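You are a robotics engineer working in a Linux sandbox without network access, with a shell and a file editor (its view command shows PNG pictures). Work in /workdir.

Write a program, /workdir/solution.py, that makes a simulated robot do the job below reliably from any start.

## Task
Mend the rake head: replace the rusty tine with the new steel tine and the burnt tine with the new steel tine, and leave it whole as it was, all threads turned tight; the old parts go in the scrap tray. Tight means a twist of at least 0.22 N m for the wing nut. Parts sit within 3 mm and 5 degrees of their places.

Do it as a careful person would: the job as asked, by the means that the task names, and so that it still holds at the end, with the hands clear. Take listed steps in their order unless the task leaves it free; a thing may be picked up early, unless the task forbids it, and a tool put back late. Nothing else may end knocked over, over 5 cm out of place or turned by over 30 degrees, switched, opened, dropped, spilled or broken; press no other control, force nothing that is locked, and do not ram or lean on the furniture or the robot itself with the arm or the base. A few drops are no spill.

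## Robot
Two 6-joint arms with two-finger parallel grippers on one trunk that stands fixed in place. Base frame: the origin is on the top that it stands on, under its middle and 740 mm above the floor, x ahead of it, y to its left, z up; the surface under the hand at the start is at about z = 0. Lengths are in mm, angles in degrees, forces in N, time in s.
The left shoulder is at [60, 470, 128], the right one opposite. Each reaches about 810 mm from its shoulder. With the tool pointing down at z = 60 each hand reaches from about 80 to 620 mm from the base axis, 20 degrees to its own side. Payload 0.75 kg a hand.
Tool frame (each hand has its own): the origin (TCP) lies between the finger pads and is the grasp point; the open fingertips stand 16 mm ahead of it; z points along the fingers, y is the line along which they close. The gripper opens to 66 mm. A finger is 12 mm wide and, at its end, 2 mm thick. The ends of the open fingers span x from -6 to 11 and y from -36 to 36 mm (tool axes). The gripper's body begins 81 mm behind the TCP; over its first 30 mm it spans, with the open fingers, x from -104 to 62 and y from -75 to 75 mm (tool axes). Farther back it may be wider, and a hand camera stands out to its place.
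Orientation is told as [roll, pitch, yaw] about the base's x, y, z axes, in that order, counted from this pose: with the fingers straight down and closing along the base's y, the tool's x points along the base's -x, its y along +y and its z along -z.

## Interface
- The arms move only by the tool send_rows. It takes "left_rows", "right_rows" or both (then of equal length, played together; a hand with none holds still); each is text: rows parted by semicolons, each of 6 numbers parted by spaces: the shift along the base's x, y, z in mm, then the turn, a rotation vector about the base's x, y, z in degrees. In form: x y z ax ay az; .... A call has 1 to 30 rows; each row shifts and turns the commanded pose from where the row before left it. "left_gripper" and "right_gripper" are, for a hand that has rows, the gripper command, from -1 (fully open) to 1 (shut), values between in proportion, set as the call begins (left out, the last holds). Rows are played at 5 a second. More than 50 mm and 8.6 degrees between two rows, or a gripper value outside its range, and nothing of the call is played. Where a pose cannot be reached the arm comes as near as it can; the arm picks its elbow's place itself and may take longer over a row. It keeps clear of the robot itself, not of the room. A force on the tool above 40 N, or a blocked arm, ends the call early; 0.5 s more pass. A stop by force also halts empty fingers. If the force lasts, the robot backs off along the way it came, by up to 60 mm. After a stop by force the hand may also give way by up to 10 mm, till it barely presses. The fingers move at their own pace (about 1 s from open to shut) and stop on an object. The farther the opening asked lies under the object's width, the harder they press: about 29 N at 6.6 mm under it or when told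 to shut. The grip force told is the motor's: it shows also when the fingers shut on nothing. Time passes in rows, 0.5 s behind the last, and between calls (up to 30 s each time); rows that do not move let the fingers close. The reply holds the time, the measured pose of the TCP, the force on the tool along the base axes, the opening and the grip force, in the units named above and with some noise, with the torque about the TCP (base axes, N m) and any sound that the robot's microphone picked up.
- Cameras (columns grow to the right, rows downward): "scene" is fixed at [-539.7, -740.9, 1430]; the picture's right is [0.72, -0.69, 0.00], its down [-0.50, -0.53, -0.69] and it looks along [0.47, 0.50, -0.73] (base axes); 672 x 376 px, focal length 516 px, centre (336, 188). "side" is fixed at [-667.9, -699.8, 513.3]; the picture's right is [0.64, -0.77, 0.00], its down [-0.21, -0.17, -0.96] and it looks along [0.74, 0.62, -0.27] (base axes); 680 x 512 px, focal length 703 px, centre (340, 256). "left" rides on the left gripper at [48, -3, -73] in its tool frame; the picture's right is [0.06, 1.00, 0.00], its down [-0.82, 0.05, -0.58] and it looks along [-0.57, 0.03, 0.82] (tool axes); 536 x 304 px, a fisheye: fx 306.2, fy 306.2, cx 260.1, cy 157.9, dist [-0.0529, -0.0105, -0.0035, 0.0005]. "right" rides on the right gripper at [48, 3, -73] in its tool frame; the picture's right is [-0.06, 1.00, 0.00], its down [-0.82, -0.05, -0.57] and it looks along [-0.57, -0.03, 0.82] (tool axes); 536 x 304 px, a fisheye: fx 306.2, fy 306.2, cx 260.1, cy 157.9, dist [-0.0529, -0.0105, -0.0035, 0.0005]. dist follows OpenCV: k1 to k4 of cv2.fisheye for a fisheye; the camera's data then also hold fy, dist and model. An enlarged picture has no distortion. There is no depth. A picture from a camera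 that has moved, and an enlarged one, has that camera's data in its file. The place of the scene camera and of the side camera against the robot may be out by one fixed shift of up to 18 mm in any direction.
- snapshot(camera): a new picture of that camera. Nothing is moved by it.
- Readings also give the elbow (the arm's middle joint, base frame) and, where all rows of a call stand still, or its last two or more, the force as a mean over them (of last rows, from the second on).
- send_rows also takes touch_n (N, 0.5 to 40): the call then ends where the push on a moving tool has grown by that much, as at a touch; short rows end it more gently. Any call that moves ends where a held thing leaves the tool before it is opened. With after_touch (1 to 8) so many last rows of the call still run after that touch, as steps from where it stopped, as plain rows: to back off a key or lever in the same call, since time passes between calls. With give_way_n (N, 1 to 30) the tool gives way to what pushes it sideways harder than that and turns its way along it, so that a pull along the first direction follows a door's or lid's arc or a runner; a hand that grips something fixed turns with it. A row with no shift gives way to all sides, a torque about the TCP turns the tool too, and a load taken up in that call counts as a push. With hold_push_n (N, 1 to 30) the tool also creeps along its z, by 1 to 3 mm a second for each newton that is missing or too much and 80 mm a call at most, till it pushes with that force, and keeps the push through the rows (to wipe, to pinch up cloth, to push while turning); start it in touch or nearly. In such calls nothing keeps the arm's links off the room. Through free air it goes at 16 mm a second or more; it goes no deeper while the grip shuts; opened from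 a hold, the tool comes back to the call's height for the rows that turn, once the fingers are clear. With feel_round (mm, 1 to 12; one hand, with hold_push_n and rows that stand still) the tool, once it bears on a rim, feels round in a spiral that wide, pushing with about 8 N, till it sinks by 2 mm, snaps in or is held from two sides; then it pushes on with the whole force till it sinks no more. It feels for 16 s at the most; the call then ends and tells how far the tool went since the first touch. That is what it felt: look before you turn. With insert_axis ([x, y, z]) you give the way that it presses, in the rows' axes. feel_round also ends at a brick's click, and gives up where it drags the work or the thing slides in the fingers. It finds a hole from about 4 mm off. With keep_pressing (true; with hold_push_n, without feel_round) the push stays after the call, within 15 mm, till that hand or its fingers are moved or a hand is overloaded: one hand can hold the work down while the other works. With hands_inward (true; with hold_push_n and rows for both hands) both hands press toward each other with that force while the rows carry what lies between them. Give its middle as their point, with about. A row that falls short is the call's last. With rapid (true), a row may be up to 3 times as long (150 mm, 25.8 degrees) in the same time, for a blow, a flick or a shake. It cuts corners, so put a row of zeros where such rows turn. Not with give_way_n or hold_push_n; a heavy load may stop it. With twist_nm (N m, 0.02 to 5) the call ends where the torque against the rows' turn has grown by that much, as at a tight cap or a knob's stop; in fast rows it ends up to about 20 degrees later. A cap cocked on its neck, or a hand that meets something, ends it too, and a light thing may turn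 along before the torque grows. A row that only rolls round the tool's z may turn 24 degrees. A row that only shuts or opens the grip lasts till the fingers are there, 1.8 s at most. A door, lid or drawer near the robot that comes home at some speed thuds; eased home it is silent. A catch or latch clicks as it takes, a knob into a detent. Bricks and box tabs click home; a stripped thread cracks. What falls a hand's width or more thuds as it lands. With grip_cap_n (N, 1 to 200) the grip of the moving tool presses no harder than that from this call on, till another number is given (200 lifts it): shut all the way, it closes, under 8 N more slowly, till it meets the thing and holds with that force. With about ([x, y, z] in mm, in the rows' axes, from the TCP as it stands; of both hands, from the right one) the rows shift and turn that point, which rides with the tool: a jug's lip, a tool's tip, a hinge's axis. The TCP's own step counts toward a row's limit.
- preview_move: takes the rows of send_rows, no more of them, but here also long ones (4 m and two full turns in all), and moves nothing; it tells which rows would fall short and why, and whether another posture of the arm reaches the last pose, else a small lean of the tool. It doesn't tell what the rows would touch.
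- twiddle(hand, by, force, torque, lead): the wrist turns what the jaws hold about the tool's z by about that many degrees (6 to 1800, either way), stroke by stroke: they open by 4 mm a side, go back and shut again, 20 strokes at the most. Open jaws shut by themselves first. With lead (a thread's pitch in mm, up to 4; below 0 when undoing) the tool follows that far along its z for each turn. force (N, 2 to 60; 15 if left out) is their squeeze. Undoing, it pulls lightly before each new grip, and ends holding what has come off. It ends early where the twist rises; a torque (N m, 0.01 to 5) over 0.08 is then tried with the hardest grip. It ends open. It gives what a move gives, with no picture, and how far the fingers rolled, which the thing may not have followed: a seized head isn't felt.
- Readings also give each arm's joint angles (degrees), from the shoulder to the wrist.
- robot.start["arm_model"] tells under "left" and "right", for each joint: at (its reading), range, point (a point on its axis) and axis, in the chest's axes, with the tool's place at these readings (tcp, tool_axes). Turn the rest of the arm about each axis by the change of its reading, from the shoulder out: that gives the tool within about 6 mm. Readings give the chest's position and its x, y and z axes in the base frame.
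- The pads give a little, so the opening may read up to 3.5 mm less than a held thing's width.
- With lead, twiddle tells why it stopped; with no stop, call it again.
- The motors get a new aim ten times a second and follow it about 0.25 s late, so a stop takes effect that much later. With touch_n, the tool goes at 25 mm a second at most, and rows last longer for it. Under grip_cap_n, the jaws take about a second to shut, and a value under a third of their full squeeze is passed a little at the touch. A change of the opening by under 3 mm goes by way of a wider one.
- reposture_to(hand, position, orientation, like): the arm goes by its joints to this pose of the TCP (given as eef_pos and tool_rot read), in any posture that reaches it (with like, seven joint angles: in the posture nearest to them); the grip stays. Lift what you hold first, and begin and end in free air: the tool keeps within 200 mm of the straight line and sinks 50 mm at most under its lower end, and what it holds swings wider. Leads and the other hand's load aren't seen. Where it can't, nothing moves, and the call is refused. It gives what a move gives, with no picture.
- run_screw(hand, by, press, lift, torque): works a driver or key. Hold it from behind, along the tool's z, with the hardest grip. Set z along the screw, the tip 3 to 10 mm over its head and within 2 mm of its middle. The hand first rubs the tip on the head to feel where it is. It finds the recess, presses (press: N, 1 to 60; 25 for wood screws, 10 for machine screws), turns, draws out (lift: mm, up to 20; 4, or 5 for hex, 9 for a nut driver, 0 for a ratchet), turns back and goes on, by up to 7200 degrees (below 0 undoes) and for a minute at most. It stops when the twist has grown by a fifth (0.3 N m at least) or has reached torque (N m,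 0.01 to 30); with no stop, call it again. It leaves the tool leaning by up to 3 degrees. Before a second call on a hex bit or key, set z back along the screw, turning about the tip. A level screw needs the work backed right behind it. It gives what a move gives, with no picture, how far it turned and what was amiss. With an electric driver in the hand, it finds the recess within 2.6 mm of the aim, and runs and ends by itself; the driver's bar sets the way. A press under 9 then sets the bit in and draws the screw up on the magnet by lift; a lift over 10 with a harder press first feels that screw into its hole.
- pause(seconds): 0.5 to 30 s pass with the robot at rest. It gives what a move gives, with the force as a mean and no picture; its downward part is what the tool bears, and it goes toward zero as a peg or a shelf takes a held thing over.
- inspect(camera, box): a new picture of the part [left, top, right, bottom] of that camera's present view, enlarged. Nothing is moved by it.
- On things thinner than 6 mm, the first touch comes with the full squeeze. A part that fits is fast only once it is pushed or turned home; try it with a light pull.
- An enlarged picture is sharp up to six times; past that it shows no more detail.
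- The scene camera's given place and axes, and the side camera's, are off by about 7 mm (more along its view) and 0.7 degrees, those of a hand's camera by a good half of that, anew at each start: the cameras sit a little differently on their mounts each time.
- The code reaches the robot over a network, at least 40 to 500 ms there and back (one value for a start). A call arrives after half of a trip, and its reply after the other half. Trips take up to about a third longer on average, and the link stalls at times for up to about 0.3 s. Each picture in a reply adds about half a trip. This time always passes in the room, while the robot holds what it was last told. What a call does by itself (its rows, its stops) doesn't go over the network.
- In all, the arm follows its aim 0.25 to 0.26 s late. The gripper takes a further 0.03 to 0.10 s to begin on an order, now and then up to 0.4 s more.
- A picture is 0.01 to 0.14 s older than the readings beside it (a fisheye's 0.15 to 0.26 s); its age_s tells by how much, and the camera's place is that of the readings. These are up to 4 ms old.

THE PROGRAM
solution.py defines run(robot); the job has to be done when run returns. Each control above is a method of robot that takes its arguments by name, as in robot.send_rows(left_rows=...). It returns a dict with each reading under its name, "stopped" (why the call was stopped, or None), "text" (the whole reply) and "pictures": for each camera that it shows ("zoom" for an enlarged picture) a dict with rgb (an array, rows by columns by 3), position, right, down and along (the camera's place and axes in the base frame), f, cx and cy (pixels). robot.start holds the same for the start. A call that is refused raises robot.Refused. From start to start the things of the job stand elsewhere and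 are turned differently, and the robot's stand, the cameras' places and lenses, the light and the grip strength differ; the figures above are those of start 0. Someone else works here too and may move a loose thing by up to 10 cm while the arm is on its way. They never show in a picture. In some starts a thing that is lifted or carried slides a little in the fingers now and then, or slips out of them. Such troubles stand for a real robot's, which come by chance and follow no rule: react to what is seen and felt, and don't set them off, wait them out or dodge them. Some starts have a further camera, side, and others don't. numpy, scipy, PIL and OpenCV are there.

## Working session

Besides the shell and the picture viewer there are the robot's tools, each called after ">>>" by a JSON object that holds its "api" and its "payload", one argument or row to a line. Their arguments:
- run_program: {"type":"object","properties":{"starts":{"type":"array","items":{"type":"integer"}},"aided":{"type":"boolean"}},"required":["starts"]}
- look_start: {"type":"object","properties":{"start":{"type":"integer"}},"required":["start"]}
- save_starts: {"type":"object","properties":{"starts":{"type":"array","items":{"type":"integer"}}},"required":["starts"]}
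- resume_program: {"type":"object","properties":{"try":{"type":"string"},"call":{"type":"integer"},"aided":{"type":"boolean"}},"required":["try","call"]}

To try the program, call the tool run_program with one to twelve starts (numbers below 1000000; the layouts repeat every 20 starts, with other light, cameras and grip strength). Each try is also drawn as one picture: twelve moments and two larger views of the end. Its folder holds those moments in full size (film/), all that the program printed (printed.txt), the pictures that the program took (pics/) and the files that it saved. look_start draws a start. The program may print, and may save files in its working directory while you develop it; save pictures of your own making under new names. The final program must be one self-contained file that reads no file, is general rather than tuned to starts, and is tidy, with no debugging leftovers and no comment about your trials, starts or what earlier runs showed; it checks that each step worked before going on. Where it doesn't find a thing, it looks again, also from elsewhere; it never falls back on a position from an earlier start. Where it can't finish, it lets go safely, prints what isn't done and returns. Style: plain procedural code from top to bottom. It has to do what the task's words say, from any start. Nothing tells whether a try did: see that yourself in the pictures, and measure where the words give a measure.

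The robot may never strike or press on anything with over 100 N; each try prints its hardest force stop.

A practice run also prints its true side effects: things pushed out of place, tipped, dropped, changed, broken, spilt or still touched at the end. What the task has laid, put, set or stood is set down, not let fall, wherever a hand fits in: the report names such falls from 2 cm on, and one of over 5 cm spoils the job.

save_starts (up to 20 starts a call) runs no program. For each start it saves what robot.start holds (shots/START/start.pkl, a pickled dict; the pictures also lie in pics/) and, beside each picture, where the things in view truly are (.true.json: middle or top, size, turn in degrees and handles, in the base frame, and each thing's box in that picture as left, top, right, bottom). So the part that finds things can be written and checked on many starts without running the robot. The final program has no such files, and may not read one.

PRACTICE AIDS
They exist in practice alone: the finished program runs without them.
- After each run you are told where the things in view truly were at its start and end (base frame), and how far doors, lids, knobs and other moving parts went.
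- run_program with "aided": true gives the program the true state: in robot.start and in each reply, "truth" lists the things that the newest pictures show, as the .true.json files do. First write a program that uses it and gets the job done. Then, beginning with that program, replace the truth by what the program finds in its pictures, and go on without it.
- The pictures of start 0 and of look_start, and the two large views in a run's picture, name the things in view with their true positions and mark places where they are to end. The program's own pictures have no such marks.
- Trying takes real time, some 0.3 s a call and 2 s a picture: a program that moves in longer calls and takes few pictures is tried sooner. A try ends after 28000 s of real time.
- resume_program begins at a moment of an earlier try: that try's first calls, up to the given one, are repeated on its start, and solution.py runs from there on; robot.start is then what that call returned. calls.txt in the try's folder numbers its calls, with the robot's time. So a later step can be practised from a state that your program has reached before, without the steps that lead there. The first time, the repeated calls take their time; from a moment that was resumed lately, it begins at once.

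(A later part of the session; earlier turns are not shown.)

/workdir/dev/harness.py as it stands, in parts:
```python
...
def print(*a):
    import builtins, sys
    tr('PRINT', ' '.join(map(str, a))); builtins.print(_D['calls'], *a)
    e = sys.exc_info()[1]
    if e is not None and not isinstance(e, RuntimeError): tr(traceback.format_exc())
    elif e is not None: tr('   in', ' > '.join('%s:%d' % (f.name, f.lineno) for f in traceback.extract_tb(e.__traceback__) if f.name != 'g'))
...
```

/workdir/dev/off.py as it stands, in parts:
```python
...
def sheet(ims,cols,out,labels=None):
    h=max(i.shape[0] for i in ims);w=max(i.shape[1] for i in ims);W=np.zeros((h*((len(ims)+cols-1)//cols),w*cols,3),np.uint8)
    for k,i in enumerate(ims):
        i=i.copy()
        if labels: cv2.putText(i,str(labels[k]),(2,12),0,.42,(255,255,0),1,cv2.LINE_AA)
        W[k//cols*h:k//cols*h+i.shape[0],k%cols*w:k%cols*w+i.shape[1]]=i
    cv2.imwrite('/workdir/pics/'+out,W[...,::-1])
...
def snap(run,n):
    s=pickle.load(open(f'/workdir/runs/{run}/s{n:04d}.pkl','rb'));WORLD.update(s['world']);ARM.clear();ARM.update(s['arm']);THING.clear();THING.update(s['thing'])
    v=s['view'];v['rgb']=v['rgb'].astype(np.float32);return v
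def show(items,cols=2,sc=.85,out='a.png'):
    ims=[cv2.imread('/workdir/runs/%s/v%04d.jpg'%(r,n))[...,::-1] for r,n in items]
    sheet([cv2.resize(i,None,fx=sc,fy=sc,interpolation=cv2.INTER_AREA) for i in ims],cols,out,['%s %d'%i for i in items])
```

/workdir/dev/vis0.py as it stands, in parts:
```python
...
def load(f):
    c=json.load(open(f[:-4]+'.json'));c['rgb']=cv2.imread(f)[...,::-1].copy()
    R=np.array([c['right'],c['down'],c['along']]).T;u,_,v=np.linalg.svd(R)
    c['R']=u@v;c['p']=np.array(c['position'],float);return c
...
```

```bash
cd /workdir; cat dev/t19.py; sed -n '/step 3 get_tine/,/step 5 get_tine/p' runs/022_start160/trace.txt | grep -v "realign\|grip " | cut -c1-170 | head -150
```

```text
import pickle,sys,numpy as np
L=pickle.load(open(f'/workdir/runs/{sys.argv[1]}/log.pkl','rb'))
for e in L:
    if int(sys.argv[2])<=e['n']<=int(sys.argv[3]):
        T=[t for t in e['r'].get('truth',[]) if any(k in t['name'] for k in sys.argv[4:])]
        if T: print(e['n'],e['name'],' | '.join('%s %s y%s t%s'%(t['name'],t['centre'],t.get('yaw'),t.get('tilt')) for t in T))
  29 ==== step 3 get_tine first new tine clock 62 real 94
  29  find_again first new tine [[ 4.9  -0.04  0.03]
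 [ 1.2   0.2   0.2 ]] [14]
  31   travel left <220.0 240.0 290.0 y-0.0 t0.0>
  32    = off [ 0.12  0.71  0.73 -0.05 -0.27  0.09] F[ 0.4  1.  -3. ] Tz-0.07 w66.1
  33   fit view33 True [ 1.4   0.34  0.27  0.12  0.2  -0.15] stand 0.97 rake 1.00 strip 0.88 block 0.99 left fingers 0.95
  34   spot view34 TINE FOUND 0.47 of 6 <583.7 482.1 6.2 y-102.1 t89.7> shift [0.45 0.85 0.01] [-2.57 -4.06 -5.28]
  34   travel left <80.0 240.0 290.0 y-0.0 t0.0>
  35    = off [ 0.05  1.88  0.51 -0.11 -0.07  0.17] F[ 1.6 -4.8  4.5] Tz-0.09 w66.1
  36   fit view36 True [-2.15 -0.28  0.91 -0.04 -0.17  0.12] stand 1.00 rake 1.00 strip 0.89 block 1.00 left fingers 0.97
  37   spot view37 TINE FOUND 0.52 of 7 <166.5 169.1 9.4 y102.7 t87.4> shift [-1.6  -2.66 -5.49] [ 0.14 -0.9  -1.54]
  38   spot view38 TINE FOUND 0.42 of 7 <167.6 168.4 7.1 y102.6 t86.5> shift [-1.37  2.23 -0.47] [ 0.92 -0.3  -0.57]
  39   spot view39 TINE FOUND 0.47 of 7 <604.9 578.1 5.9 y-126.3 t89.0> shift [ 0.97  1.1  -0.54] [-3.44 -4.65 -1.99]
  39   travel left <340.0 240.0 290.0 y-0.0 t0.0>
  40    = off [ 0.16 -0.1  -2.41 -0.18  0.43  0.01] F[-5.9  4.4 -6.2] Tz0.12 w66.1
  41   fit view41 True [ 0.67  0.01  1.18 -0.12 -0.05  0.03] stand 0.81 strip 1.00 block 0.95 left fingers 0.80
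  42   spot view42 TINE NONE 0.46 of 7 <606.2 577.4 4.8 y-109.5 t89.7> shift [ 1.38  1.11 -0.39] [ 0.75 -1.07  0.4 ]
  43   spot view43 TINE FOUND 0.40 of 6 <360.3 185.6 2.5 y88.2 t88.2> shift [17.    4.54  1.74] [-0.83 -5.38  1.91]
  44   spot view44 TINE FOUND 0.40 of 7 <370.5 399.5 8.1 y96.9 t82.8> shift [ 1.22 -0.88  4.13] [-9.65 14.4   0.49]
  45   spot view45 TINE FOUND 0.41 of 7 <399.3 131.8 7.2 y76.7 t81.3> shift [-5.62 -0.1   2.19] [ 6.25 -4.88 -1.17]
  45   travel left <235.0 230.0 315.0 y-0.0 t0.0>
  46    = off [ 0.33  0.8  -0.33  0.29 -0.07 -0.03] F[ 3.4 -4.5  4.4] Tz-0.09 w66.1
  47   fit view47 True [ 0.52  0.33 -0.75  0.04  0.14 -0.03] stand 0.98 rake 1.00
  48   spot view48 TINE NONE 0.37 of 7 <399.7 131.4 6.3 y114.7 t78.0> shift [-0.49  0.77 -0.55] [3.33 0.48 7.78]
  49   spot view49 TINE NONE 0.34 of 6 <371.9 136.0 9.0 y39.0 t86.9> shift [-0.82 -2.13 -3.67] [ 0.51  2.83 -3.12]
  50   spot view50 TINE FOUND 0.47 of 6 <584.6 468.6 13.6 y158.1 t88.6> shift [ 5.71 -6.53  1.27] [-3.86 -0.35  0.21]
  51   spot view51 TINE NONE 0.47 of 7 <584.2 468.2 14.1 y153.2 t87.3> shift [-0.25 -0.47 -0.52] [-1.3   1.36  0.41]
  51   travel left <235.0 120.0 315.0 y-0.0 t0.0>
  52    = off [-0.88  0.66  0.81  0.26  0.2  -0.24] F[-3.4  7.8 -6.7] Tz-0.10 w66.1
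  53   fit view53 True [ 0.08  0.17  0.8  -0.15 -0.2   0.07] stand 0.94
  54   spot view54 TINE FOUND 0.38 of 6 <475.1 130.7 5.2 y91.9 t79.8> shift [-0.97  1.87  2.49] [-12.71  -2.82  -0.34]
  55   spot view55 TINE FOUND 0.59 of 7 <319.5 -306.8 4.7 y-51.7 t81.5> shift [-6.42  2.14 -3.19] [-10.87   1.55  10.7 ]
  55   travel left <260.0 400.0 315.0 y-0.0 t0.0>
  56    = off [-1.69 -3.   -0.65  0.   -0.06 -0.26] F[ 3.2 -2.7  3.9] Tz0.08 w66.1
  57   fit view57 True [ 0.04 -0.35 -0.07 -0.3   0.09  0.04] stand 0.99
  58   spot view58 TINE FOUND 0.56 of 7 <262.0 404.4 5.3 y154.9 t86.1> shift [-5.74  1.88  4.26] [ 1.4   0.65 -1.86]
  58   travel left <280.0 300.0 315.0 y-90.0 t0.0>
  59    = off [ 1.05  0.64  0.1   0.04 -0.06  0.25] F[-3.7  4.4 -5. ] Tz0.06 w66.1
  60   fit view60 True [-0.62 -0.71 -2.29 -0.01  0.31 -0.01] stand 0.79 rake 0.70
  61   spot view61 TINE FOUND 0.52 of 7 <262.1 395.1 5.7 y108.7 t88.9> shift [-0.04  0.29  9.35] [-2.83 -0.4  -1.35]
  62   spot view62 TINE FOUND 0.53 of 7 <168.0 166.8 5.8 y126.5 t84.6> shift [ 0.19  0.9  -5.82] [ 2.94 -0.92 -0.73]
  63   spot view63 TINE FOUND 0.53 of 7 <168.2 167.1 6.7 y125.1 t84.2> shift [ 0.12 -0.92 -0.33] [ 0.41  0.06 -0.21]
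  64   spot view64 TINE NONE 0.47 of 7 <399.0 -73.4 4.0 y-108.7 t88.7> shift [ 1.07  0.86 -0.64] [-0.56  3.28 -0.8 ]
  64  pick_up_tine [left,right] first new tine
  66   travel left <169.7 168.7 78.2 y-135.2 t0.0>
  67    = off [ 1.19  1.24  1.32 -0.02 -0.15 -0.17] F[ 1.  -0.6  2.9] Tz0.07 w28.1
  68   fit view68 True [ 0.08  0.18 -0.01  0.08 -0.06 -0.2 ] stand 1.00 left fingers 1.00
  68    spot view68 TINE FOUND 0.71 of 1 <167.6 166.4 4.8 y125.6 t83.8> shift [-0.2   1.98  0.71] [ 0.33  0.45 -0.  ]
  68   settle l<169.2 167.9 40.3 y-135.7 t0.0> [ 2.8  0.  11. ] 1
  69    = off [-0.18 -0.28  0.96 -0.14 -0.06  0.28] F[ 1.3 -0.9  3. ] Tz-0.03 w28.1
  70   fit view70 True [ 0.12  0.13  0.06  0.03 -0.03 -0.09] stand 1.00 left fingers 1.00
  70    spot view70 TINE FOUND 0.71 of 1 <167.6 166.5 4.1 y125.0 t84.2> shift [ 0.08  0.73 -0.13] [-0.42  0.18  0.  ]
  70   settle l<169.2 168.0 22.6 y-135.8 t0.0> [ 2.8  0.  11. ] 1
  72    = off [-0.38  0.57 -1.5   0.13 -0.14 -0.11] F[-0.5  1.   2.3] Tz0.00 w28.1
  72   move l<169.2 168.0 15.6 y-135.8 t0.0> speed=3
  73    = off [ 0.22 -0.65  0.05 -0.15 -0.13 -0.05] F[-0.2 -1.2  2.4] Tz0.01 w28.1
  75   move l<168.5 167.3 125.5 y-135.7 t0.2> speed=10
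  76    = off [ 1.39  0.42 -2.14  0.45 -0.14 -0.28] F[ 1.2  0.3 -4.7] Tz-0.02 w11.4
  77    spot view77 TINE FOUND 0.62 of 7 <169.7 166.7 112.5 y-135.8 t87.2> shift [ 0.42  0.08 -1.37] [-0.24  2.74 -0.  ]
  77     held [-0.86  0.08 11.06] [ 0.2  86.99 -0.18] pitch 87.0
  78   spot view78 TINE FOUND 0.62 of 7 <169.8 166.2 114.1 y-135.9 t87.2> shift [ 0.06 -0.02  0.02] [ 0.06 -0.    0.  ]
  78    held [-0.87  0.07 11.11] [ 0.15 86.98 -0.13] pitch 87.0
  78  straighten_tine left first new tine 2
  78   travel left <418.5 201.6 157.6 y0.8 t37.0>
  79    = off [ 0.31 -1.11  2.21 -0.33  0.02  0.35] F[ 0.  -1.8  3.6] Tz0.04 w11.4
  79   move l<328.5 200.3 157.6 y0.8 t37.0> l<332.8 200.4 157.5 y0.8 t2.0> l<370.8 200.9 157.5 y0.8 t2.0> speed=7
  80    = off [-5.5  -3.35 -1.67 -0.44  0.4  -0.42] F[-7.6  5.2 -3. ] Tz0.10 w11.4
  80   move l<365.3 197.6 205.9 y0.4 t1.7> speed=12
  81    = off [ 2.61  3.2  -2.29  0.79  0.1  -0.  ] F[-1.  -0.1 -4.7] Tz0.02 w11.4
  82    spot view82 TINE FOUND 0.54 of 6 <366.5 200.9 197.6 y0.9 t22.2> shift [0.1  0.14 0.64] [-1.09 -0.31  0.  ]
  82     held [1.73 0.21 6.27] [ 1.25 23.69 -0.26] pitch 23.7
  82 travel left <282.1 160.2 215.0 y0.8 t0.0>
  83  = off [ 1.91  2.51  0.46 -0.21 -0.5   0.21] F[ 6.2 -7.   3. ] Tz-0.11 w11.4
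  83 TESTDROP first new tine <284.0 162.8 215.5 y1.0 t0.5> X -26 Y 61
  85 regain_footing
  87  rise_clear left
  90  rise_clear right
  91 ==== step 4 get_tine first new tine clock 236 real 430
  91  find_again first new tine [[ 4.9  -0.04  0.03]
 [ 1.2   0.2   0.2 ]] [14]
  93   travel left <220.0 160.0 290.0 y-0.0 t0.0>
  94    = off [ 0.42  0.38 -0.16  0.1   0.08  0.12] F[ 2.4 -1.3 -2.1] Tz-0.01 w66.1
  95   fit view95 True [ 0.67  0.5   2.01 -0.09 -0.09  0.07] stand 0.93 strip 0.86 block 0.95 left fingers 0.90
  96   spot view96 TINE NONE 0.31 of 6 <397.5 131.2 9.4 y110.0 t83.0> shift [-3.84 -2.59 -3.72] [ 4.49 -0.75  2.75]
  97   spot view97 TINE FOUND 0.70 of 6 <268.9 526.6 9.8 y170.9 t82.7> shift [ 3.97 -2.68  3.1 ] [-9.8  -3.79  0.57]
  98   spot view98 TINE FOUND 0.66 of 7 <269.1 526.3 9.9 y-160.1 t82.0> shift [ 0.19 -0.04 -0.34] [-0.68  0.29 -4.13]
  99   spot view99 TINE FOUND 0.61 of 7 <338.9 655.1 -2.6 y-36.0 t84.9> shift [ 1.65  9.29 -7.17] [ 2.6   0.74 -1.9 ]
  99  pick_up_tine [left,right] first new tine
 101   travel left <270.5 548.7 77.1 y-93.6 t25.0>
 102    = off [-1.64 -0.19 -2.24  0.18  0.13  0.01] F[ 1.9 -0.7  3.1] Tz-0.03 w28.1
 103   fit view103 True [-0.74 -0.43  0.04 -0.1   0.1  -0.12] stand 0.14 block 0.19 left fingers 0.53
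 103    spot view103 TINE FOUND 0.61 of 4 <339.0 655.3 -2.9 y-51.0 t85.1> shift [0.04 0.3  0.19] [-0.26  0.46 -1.53]
 103   settle l<267.5 522.7 50.3 y-97.9 t25.0> [ 2.8  0.  11. ] 1
 104    = off [ 0.3  -0.03 -0.46 -0.07  0.02 -0.1 ] F[0.2 1.3 2.3] Tz-0.04 w28.1
 105   fit view105 True [-0.39 -0.31  0.15 -0.05  0.03  0.  ] block 0.12 left fingers 0.50
 105    spot view105 TINE FOUND 0.44 of 3 <267.2 508.4 20.5 y-173.0 t75.5> shift [ 1.87 -3.48 -2.67] [-4.93  4.57  0.  ]
 105   settle l<267.2 508.6 40.2 y-103.0 t25.0> [ 2.8  0.  11. ] 1
 111    = off [-0.03  2.07  0.25 -0.5  -0.37  0.14] F[ 3.6  7.7 -6.6] Tz0.22 w28.1
 111   move l<266.5 505.7 33.9 y-103.0 t25.0> speed=3
 112    = off [ 3.58  3.88  3.38  0.24 -0.6   1.75] F[-1.9 11.3 10.9] Tz0.06 w27.0
 114  PRINT trouble: the jaws missed a part
 114     in attempt:2253 > get_tine:2279 > fetch_tine:2051 > pick_up_tine:1983 > close_on:1351 > expect:1284 > require:986
 114  regain_footing
 116   move l<269.7 510.2 73.0 y-101.9 t24.3> speed=7
 117    = off [-1.63  0.17  0.4   0.24  0.27 -0.02] F[  1.4   5.1 -10.3] Tz0.19 w27.7
 117   rise_clear left
 117    move l<268.1 510.3 88.4 y-102.0 t24.1> speed=7
 118     = off [-1.91 -4.53  2.61 -0.34 -0.04 -0.78] F[-0.8  1.3 -4.3] Tz-0.07 w28.1
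 118    move l<266.2 505.8 106.0 y-102.7 t24.4> speed=7
 119     = off [-1.41 -1.55  3.77 -0.23 -0.05 -0.01] F[-0.5  0.4 -4.9] Tz0.00 w28.1
 122   rise_clear right
 123  find_again first new tine [[ 4.9  -0.04  0.03]
 [ 1.2   0.2   0.2 ]] [14]
 125   travel left <200.0 500.0 290.0 y-0.0 t0.0>
 126    = off [-2.67 -0.48  0.13 -0.1  -0.2  -0.18] F[-0.2  1.1 -5.6] Tz-0.11 w66.1
 127   fit view127 True [ 2.3   0.15  0.02 -0.19  0.23 -0.02] stand 0.98 block 0.97 left fingers 0.89
 128   spot view128 TINE NONE 0.33 of 6 <267.5 502.1 8.1 y138.2 t86.8> shift [ 0.89 -1.22 -2.79] [0.81 3.97 3.59]
 129   spot view129 TINE FOUND 0.50 of 6 <272.5 377.5 8.4 y58.1 t88.7> shift [-6.2  -1.77 -9.42] [-3.89  6.43 -1.97]
 129   travel left <80.0 500.0 290.0 y-0.0 t0.0>
 130    = off [-1.66 -0.43 -0.4   0.27 -0.05  0.52] F[-0.7  2.5  4.3] Tz-0.06 w66.1
 131   fit view131 True [ 0.41  1.12 -0.31 -0.43  0.39  0.08] stand 0.70 block 0.96 left fingers 0.91
 132   spot view132 TINE FOUND 0.52 of 7 <271.8 378.9 9.8 y18.3 t83.9> shift [ 0.62 -1.38 -1.46] [-4.74 -1.56  0.22]
 133   spot view133 TINE FOUND 0.48 of 7 <531.5 268.1 8.3 y-85.1 t89.6> shift [-1.27 -1.29 -0.81] [-2.86  2.39  1.01]
 134   spot view134 TINE FOUND 0.71 of 2 <127.9 163.1 11.3 y-15.2 t88.9> shift [ 2.84 -4.45 -3.98] [-1.42 -0.64  4.06]
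 134  pick_up_tine [left,right] first new tine
 136   travel left <125.6 163.3 83.5 y0.3 t0.0>
 137    = off [ 1.91  0.66  2.65 -0.31 -0.06  0.24] F[ 0.4 -0.7  3.7] Tz-0.08 w28.1
 138   fit view138 True [ 1.08  1.19  0.14  0.14 -0.07  0.25] stand 0.97 left fingers 1.00
 138    spot view138 TINE FOUND 0.71 of 2 <127.8 163.4 11.6 y-11.0 t88.6> shift [-0.28 -0.32 -0.02] [ 0.22 -0.21  2.72]
 138   settle l<126.8 158.7 44.7 y1.8 t0.0> [ 2.8  0.  11. ] 1
 140    = off [-0.28 -0.19 -0.47 -0.23  0.39 -0.13] F[0.2 0.1 1.3] Tz0.01 w28.1
 141   fit view141 True [ 0.11 -0.22  0.29 -0.07 -0.01  0.02] stand 0.75 left fingers 0.99
 141    spot view141 TINE FOUND 0.70 of 1 <129.6 158.2 8.0 y-25.4 t86.6> shift [0.61 0.95 0.5 ] [ 0.74  0.61 -0.  ]
 141   settle l<127.4 158.2 26.7 y1.1 t0.0> [ 2.8  0.  11. ] 1
 142    = off [ 0.07  0.36 -0.21  0.28 -0.01 -0.55] F[0.3 0.2 2.5] Tz0.07 w28.1
 142   move l<127.4 158.2 19.7 y1.1 t0.0> speed=3
 143    = off [-0.4  -0.37  0.37 -0.18 -0.04  0.12] F[ 1.6 -1.1  4.4] Tz-0.07 w28.1
 145   move l<126.6 158.0 130.3 y1.4 t0.5> speed=10
 146    = off [-0.08  1.29 -0.7   0.6   0.07 -0.15] F[ 0.4 -0.1 -4. ] Tz-0.04 w11.4
 147    spot view147 TINE FOUND 0.62 of 7 <130.8 159.3 114.6 y0.6 t83.5> shift [4.4  0.24 1.76] [ 0.64 -3.3  -0.  ]
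 147     held [-4.21  0.24 15.  ] [-0.51 83.32  0.48] pitch 83.3
 148   spot view148 TINE FOUND 0.66 of 7 <131.8 158.6 113.8 y0.4 t82.8> shift [ 1.77 -0.03  0.95] [ 0.17 -3.97 -0.  ]
 148    held [-5.29  0.2  16.99] [-0.62 82.65  0.64] pitch 82.6
 148  straighten_tine left first new tine 2
 148   travel left <412.0 200.9 159.9 y0.8 t37.0>
 149    = off [-1.86 -4.29  2.   -0.65 -0.09 -0.54] F[-0.1 -2.3  3.6] Tz0.07 w11.4
 149   move l<322.0 199.7 159.9 y0.8 t37.0> l<328.9 199.8 163.6 y0.8 t2.0> l<366.9 200.3 163.6 y0.8 t2.0> speed=7
 150    = off [-4.27 -2.44 -0.72 -0.08  0.45 -0.56] F[-8.1  3.8 -3. ] Tz0.09 w11.4
 150   move l<362.7 197.9 212.9 y0.2 t1.6> speed=12
 151    = off [ 2.67  0.89 -1.31  0.4   0.33  0.14] F[-1.   0.1 -4.6] Tz0.06 w11.4
```

```bash
cd /workdir/dev; python3 -c "
from off import *
r='022_start160'
ims=[];lab=[]
for n in (34,37,38,39,43,55,58,61,62,97,98,99,129,132,134):
    v=snap(r,n);im=cv2.imread('/workdir/runs/%s/v%04d.jpg'%(r,n))[...,::-1];ims.append(cv2.resize(im,(300,300),interpolation=cv2.INTER_AREA));lab.append(str(n)+' '+str(im.shape))
sheet(ims,5,'a.png',lab)
show([(r,33),(r,36),(r,95),(r,103)],out='b.png',sc=.75)
"
```

```text
(no output)
```

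View /workdir/pics/a.png

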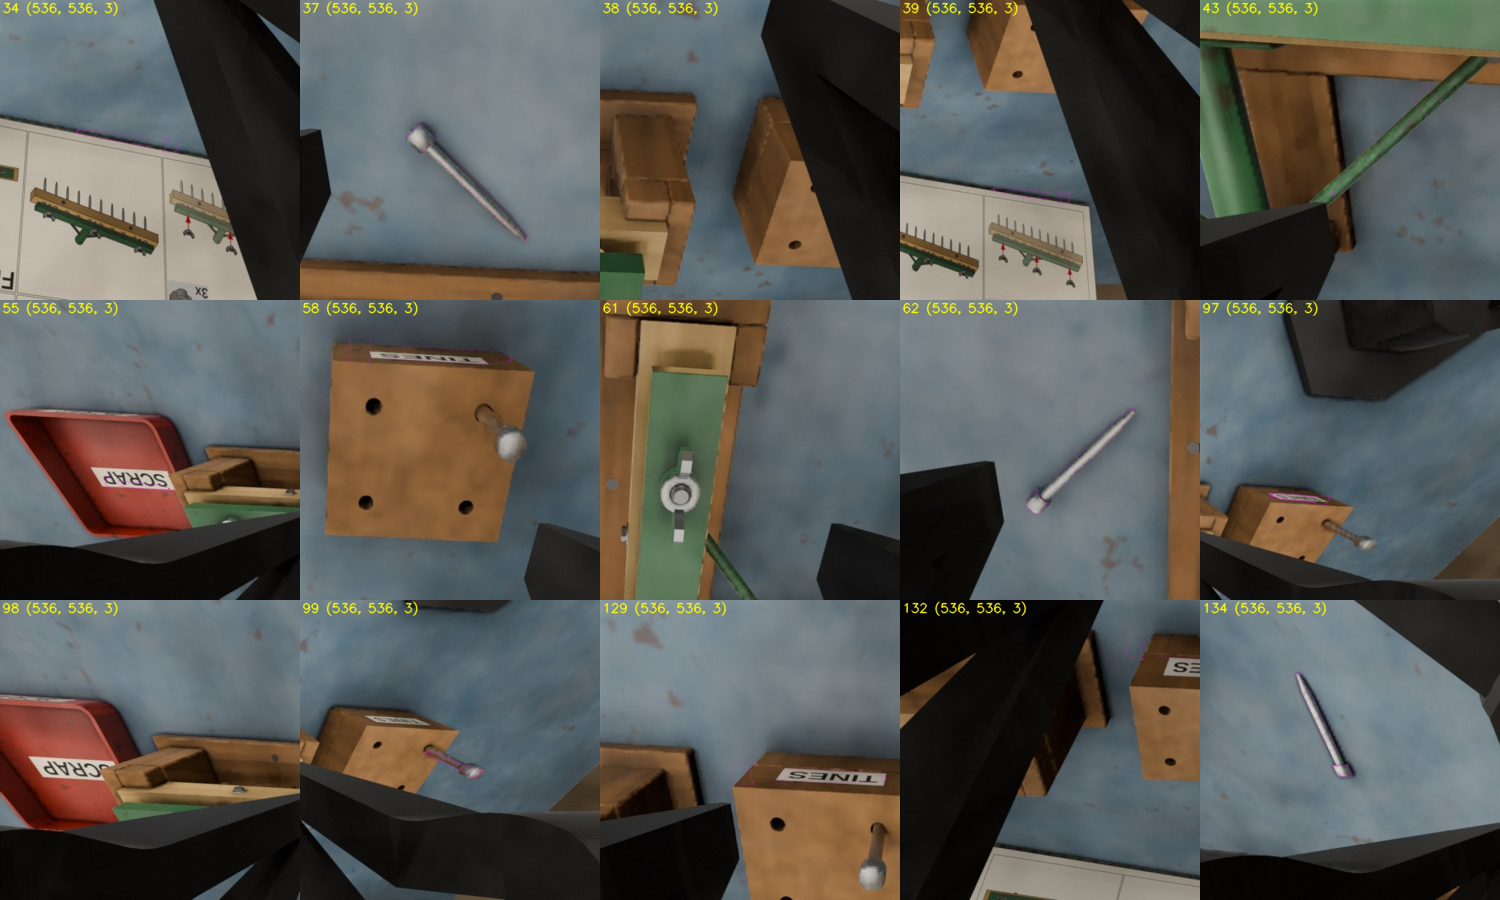

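View /workdir/pics/b.png

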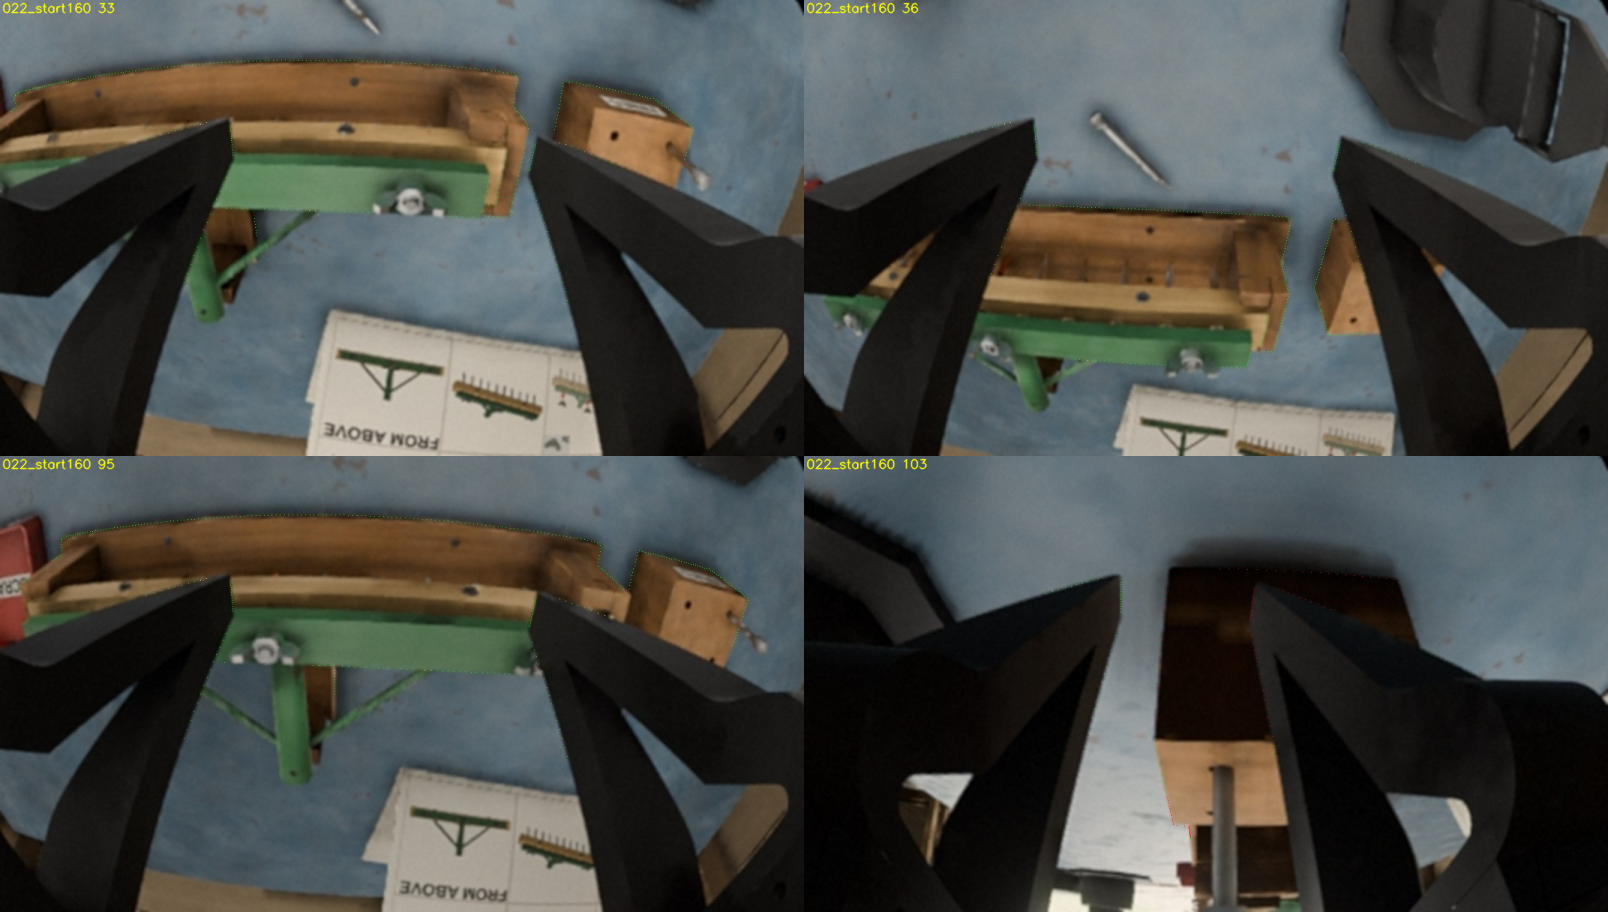

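```bash
cd /workdir; cat > dev/t50.py <<'EOF'
import pickle,sys,numpy as np
L=pickle.load(open(f'/workdir/runs/{sys.argv[1]}/log.pkl','rb'));last={}
for e in L:
    for t in e['r'].get('truth',[]):
        c=t['centre']
        if ('tine' in t['name'] or 'nut' in t['name']) and c[2]<40 or 'tray' in t['name']:
            if t['name'] not in last or np.abs(np.subtract(last[t['name']],c)).max()>2:
                print(e['n'],t['name'],c,t.get('yaw'),t.get('tilt'),t.get('size'));last[t['name']]=c
EOF
for s in 160 165 164 174; do echo "## $s"; python3 dev/t50.py 022_start$s; done; sed -n '/step 5 get_tine/,/GAVE UP/p' runs/022_start160/trace.txt | grep -v "realign\|grip \|NONE\|rise_clear\|fit view" | awk '$1>182' | cut -c1-150 | grep -v "= off" | head -90
```

```text
## 160
22 steel tine [208.0, 202.0, 8.0] 137.0 91 [13.0, 13.0, 97.0]
23 steel tine [206.0, 204.0, 5.0] 132.0 88 [13.0, 13.0, 97.0]
84 steel tine [84.0, 162.0, 12.0] -88.0 93 [13.0, 13.0, 97.0]
85 steel tine [83.0, 162.0, 5.0] -91.0 88 [13.0, 13.0, 97.0]
154 steel tine [201.0, 183.0, 5.0] -85.0 88 [13.0, 13.0, 97.0]
## 165
## 164
84 wing nut [292.0, -105.0, 27.0] -160.0 30 [40.0, 17.0, 21.0]
107 wing nut [295.0, -88.0, 25.0] -154.0 0 [40.0, 17.0, 21.0]
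110 wing nut [107.0, -145.0, 13.0] -75.0 29 [40.0, 17.0, 21.0]
112 wing nut [107.0, -151.0, 11.0] -75.0 0 [40.0, 17.0, 21.0]
130 wing nut [100.0, -67.0, 11.0] -71.0 0 [40.0, 17.0, 21.0]
132 wing nut [99.0, -60.0, 11.0] -71.0 0 [40.0, 17.0, 21.0]
160 wing nut [134.0, -253.0, 23.0] 150.0 1 [40.0, 17.0, 21.0]
161 wing nut [134.0, -253.0, 11.0] 148.0 1 [40.0, 17.0, 21.0]
184 wing nut [147.0, -147.0, 11.0] -4.0 180 [40.0, 17.0, 21.0]
262 wing nut [131.0, -261.0, 22.0] -30.0 124 [40.0, 17.0, 21.0]
263 wing nut [131.0, -261.0, 10.0] -30.0 123 [40.0, 17.0, 21.0]
265 wing nut [131.0, -256.0, 8.0] -25.0 90 [40.0, 17.0, 21.0]
298 wing nut [131.0, -260.0, 28.0] -19.0 57 [40.0, 17.0, 21.0]
299 wing nut [131.0, -259.0, 12.0] -20.0 57 [40.0, 17.0, 21.0]
301 wing nut [127.0, -270.0, 7.0] -37.0 121 [40.0, 17.0, 21.0]
339 wing nut [129.0, -260.0, 21.0] -31.0 89 [40.0, 17.0, 21.0]
340 wing nut [129.0, -260.0, 8.0] -31.0 90 [40.0, 17.0, 21.0]
## 174
 [ 1.2   0.2   0.2 ]] [14]
 183   spot view183 TINE FOUND 0.47 of 6 <583.8 469.3 13.8 y68.8 t89.8> shift [ 6.14 -6.84 -0.46] [-2.33 -0.7   1.11]
 183  pick_up_tine [left,right] first new tine
 185   travel left <272.4 543.7 73.7 y-94.5 t25.0>
 187    spot view187 TINE FOUND 0.47 of 4 <583.0 468.7 14.6 y74.8 t89.9> shift [-0.64 -0.8  -0.76] [-0.11  0.24  0.06]
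 187   settle l<268.0 517.8 47.4 y-101.1 t25.0> [ 2.8  0.  11. ] 1
 191    spot view191 TINE FOUND 0.43 of 3 <266.8 510.9 13.6 y-163.2 t78.9> shift [ 0.21 -1.13 -4.8 ] [ 0.23  4.05 -0.  ]
 191   settle l<266.8 511.1 33.1 y-105.2 t25.0> [ 2.8  0.  11. ] 1
 193   move l<266.0 508.2 26.7 y-105.2 t25.0> speed=3
 196  PRINT trouble: the jaws missed a part
 196     in attempt:2253 > get_tine:2279 > fetch_tine:2051 > pick_up_tine:1983 > close_on:1351 > expect:1284 > require:986
 196  regain_footing
 198   move l<269.4 511.4 64.1 y-104.8 t24.5> speed=7
 199    move l<270.8 512.4 80.0 y-105.0 t24.3> speed=7
 200    move l<271.4 512.9 96.5 y-104.8 t24.1> speed=7
 205  find_again first new tine [[ 4.9  -0.04  0.03]
 [ 1.2   0.2   0.2 ]] [14]
 207   travel left <200.0 520.0 290.0 y-0.0 t0.0>
 210   spot view210 TINE FOUND 0.63 of 1 <243.7 194.9 9.5 y-89.2 t89.2> shift [ 3.68 -2.09  9.78] [-1.68 -1.78 -0.08]
 210   travel left <80.0 520.0 290.0 y-0.0 t0.0>
 214   spot view214 TINE FOUND 0.50 of 6 <549.2 354.2 8.6 y-1.2 t88.3> shift [ 3.75 -1.5   2.09] [-0.83 -2.92  0.24]
 214   travel left <320.0 520.0 290.0 y-0.0 t0.0>
 217   spot view217 TINE FOUND 0.55 of 7 <361.4 355.1 8.6 y-44.2 t86.0> shift [ 8.1  -1.88 -6.43] [ 1.45 -0.99  3.89]
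 217  pick_up_tine [left,right] first new tine
 219   travel left <212.0 189.4 75.8 y9.4 t25.0>
 221    spot view221 TINE FOUND 0.45 of 4 <254.9 191.1 14.5 y-82.0 t88.8> shift [ 5.38 -5.11  5.24] [ 0.84 -2.54 -0.  ]
 221   settle l<238.1 187.5 48.3 y12.0 t25.0> [ 2.8  0.  11. ] 1
 225    spot view225 TINE FOUND 0.43 of 3 <258.8 191.0 10.9 y-79.7 t88.0> shift [ 0.83  3.71 -1.35] [ 0.84 -3.1  -0.  ]
 225   settle l<249.0 188.4 29.2 y15.1 t25.0> [ 2.8  0.  11. ] 1
 226   move l<251.9 189.2 22.9 y15.1 t25.0> speed=3
 229  PRINT trouble: the jaws missed a part
 229     in attempt:2253 > get_tine:2279 > fetch_tine:2051 > pick_up_tine:1983 > close_on:1351 > expect:1284 > require:986
 229  regain_footing
 231   move l<249.7 188.2 62.7 y15.7 t25.5> speed=7
 236  find_again first new tine [[ 4.9  -0.04  0.03]
 [ 1.2   0.2   0.2 ]] [14]
 238   travel left <200.0 200.0 290.0 y-0.0 t0.0>
 241   spot view241 TINE FOUND 0.51 of 6 <165.6 177.1 6.1 y107.8 t86.7> shift [-5.91  1.01  2.6 ] [ 0.78 -2.7   0.82]
 242   spot view242 TINE FOUND 0.46 of 7 <261.6 489.0 12.6 y-54.1 t87.6> shift [ 3.46 -5.49  3.61] [-0.14  1.75 -3.31]
 243   spot view243 TINE FOUND 0.48 of 7 <261.4 488.5 14.3 y-62.6 t87.1> shift [-0.07 -1.7  -0.46] [ 0.44  0.35 -2.06]
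 243   travel left <60.0 200.0 290.0 y-0.0 t0.0>
 246   spot view246 TINE FOUND 0.46 of 7 <280.2 -148.9 2.5 y-124.7 t85.3> shift [-0.35  0.66  0.14] [  0.29  -1.   -10.53]
 247   travel left <320.0 200.0 290.0 y-0.0 t0.0>
 250   spot view250 TINE FOUND 0.47 of 6 <349.6 210.3 6.8 y154.0 t87.9> shift [ 7.24  0.15 -0.68] [-0.35 -0.86 -1.04]
 251   spot view251 TINE FOUND 0.56 of 7 <351.3 -45.2 4.7 y155.7 t86.9> shift [ 8.98  2.26 -0.5 ] [ 0.6   1.67 -1.37]
 252   spot view252 TINE FOUND 0.56 of 7 <351.3 -45.5 4.6 y149.2 t86.4> shift [0.05 0.18 0.27] [ 0.44  0.2  -0.68]
 253   spot view253 TINE FOUND 0.59 of 7 <353.1 -94.2 5.3 y-20.9 t83.7> shift [-0.97  1.6  -1.31] [ 3.46 12.13 -3.63]
 253   travel left <235.0 230.0 315.0 y-0.0 t0.0>
 257   travel left <235.0 120.0 315.0 y-0.0 t0.0>
 260   spot view260 TINE FOUND 0.43 of 6 <483.7 74.9 9.0 y53.4 t88.7> shift [-0.76 -1.8   5.4 ] [-3.76  6.08  0.82]
 261   spot view261 TINE FOUND 0.50 of 7 <546.8 296.6 14.2 y-11.7 t85.7> shift [ 7.5  -7.23  0.42] [ 1.76  3.19 -0.44]
 262   spot view262 TINE FOUND 0.49 of 7 <546.1 296.3 15.1 y-14.7 t86.0> shift [-0.58 -0.89 -0.32] [-0.31  0.45 -0.19]
 263   spot view263 TINE FOUND 0.55 of 7 <306.4 -297.1 9.9 y46.5 t85.9> shift [ 6.93 -2.77  3.77] [-6.48 -4.23 -3.7 ]
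 263  pick_up_tine [left,right] first new tine
 265   fish_out first new tine
 267  PRINT trouble: a part lies out of reach
 267     in attempt:2253 > get_tine:2279 > fetch_tine:2051 > pick_up_tine:1974 > grasp_for:1343 > fish_out:1364 > expect:1284 > require:986
 267  regain_footing
 273  find_again first new tine [[ 4.9  -0.04  0.03]
 [ 1.2   0.2   0.2 ]] [14]
 275   travel left <260.0 340.0 290.0 y-0.0 t0.0>
 276   travel right <280.0 -60.0 290.0 y-0.0 t0.0>
 280   spot view280 TINE FOUND 0.45 of 6 <322.6 -311.4 4.3 y-75.5 t88.0> shift [-6.91  2.61 -1.12] [-4.41  2.16  7.36]
 282   spot view282 TINE FOUND 0.46 of 6 <494.9 -596.2 10.1 y-78.3 t87.8> shift [ 4.16 -3.24 -2.18] [-0.24  1.63  0.4 ]
 282   travel right <160.0 -40.0 290.0 y-0.0 t0.0>
 286   spot view286 TINE FOUND 0.63 of 1 <242.9 -310.7 11.9 y36.4 t86.9> shift [-2.83 -4.6   7.  ] [-5.59 -0.09 -2.09]
 287   spot view287 TINE FOUND 0.70 of 3 <150.9 176.2 8.7 y144.8 t87.6> shift [ 3.61 -2.07 -9.5 ] [-0.07  0.21  2.64]
 288   spot view288 TINE FOUND 0.70 of 7 <151.0 176.9 7.8 y140.7 t87.8> shift [ 0.69  0.85 -0.28] [-0.24  0.22 -0.58]
 288  pick_up_tine [left,right] first new tine
 290   travel right <242.7 -303.1 83.7 y92.5 t0.0>
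 292    spot view292 TINE FOUND 0.49 of 4 <244.9 -307.7 7.3 y138.7 t86.9> shift [-2.22  4.24  2.19] [7.06 1.77 0.  ]
 292   settle r<244.7 -299.9 43.0 y91.1 t0.0> [ 2.8  0.  11. ] 1
 295    spot view295 TINE FOUND 0.46 of 3 <244.7 -308.9 5.2 y153.6 t84.6> shift [ 0.09  2.08 -3.97] [2.32 0.11 0.  ]
 295   settle r<244.6 -301.1 23.8 y91.1 t0.0> [ 2.8  0.  11. ] 1
 297   move r<244.6 -301.1 16.8 y91.1 t0.0> speed=3
 300  PRINT trouble: the jaws missed a part
 300     in attempt:2253 > get_tine:2279 > fetch_tine:2051 > pick_up_tine:1983 > close_on:1351 > expect:1284 > require:986
 300  regain_footing
 305   move r<248.0 -299.7 56.0 y91.2 t1.0> speed=7
 307  find_again first new tine [[ 4.9  -0.04  0.03]
 [ 1.2   0.2   0.2 ]] [14]
 309   travel right <180.0 -300.0 290.0 y-0.0 t0.0>
 312   spot view312 TINE FOUND 0.61 of 6 <326.3 -215.4 5.1 y-31.5 t85.6> shift [ 6.95  1.75 -2.82] [ 2.09 -4.81 -3.11]
 312   travel right <60.0 -300.0 290.0 y-0.0 t0.0>
 315   spot view315 TINE FOUND 0.50 of 7 <322.8 -215.3 4.3 y38.1 t87.2> shift [ 5.13  2.55 -2.66] [ 0.2  -5.25  1.95]
 316   spot view316 TINE FOUND 0.55 of 7 <325.8 -214.8 1.9 y56.6 t89.0> shift [3.15 2.33 0.02] [-1.71  0.84 -0.45]
 317   spot view317 TINE FOUND 0.64 of 3 <148.5 167.4 10.3 y163.2 t87.8> shift [-0.5  -3.68 -9.58] [-0.48 -5.05  5.04]
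 318   spot view318 TINE FOUND 0.68 of 6 <148.4 167.7 10.8 y168.8 t87.4> shift [ 0.21 -0.54  0.08] [0.33 0.12 2.55]
 318   travel right <300.0 -300.0 290.0 y-0.0 t0.0>
 321   spot view321 TINE FOUND 0.58 of 7 <259.0 259.1 7.2 y-164.2 t87.9> shift [ 1.23  1.64 -0.77] [-1.31  0.93  1.2 ]Traceback (most recent call last):
  File "/workdir/dev/t50.py", line 5, in <module>
    c=t['centre']
      ~^^^^^^^^^^
KeyError: 'centre'
Traceback (most recent call last):
  File "/workdir/dev/t50.py", line 5, in <module>
    c=t['centre']
      ~^^^^^^^^^^
KeyError: 'centre'
```

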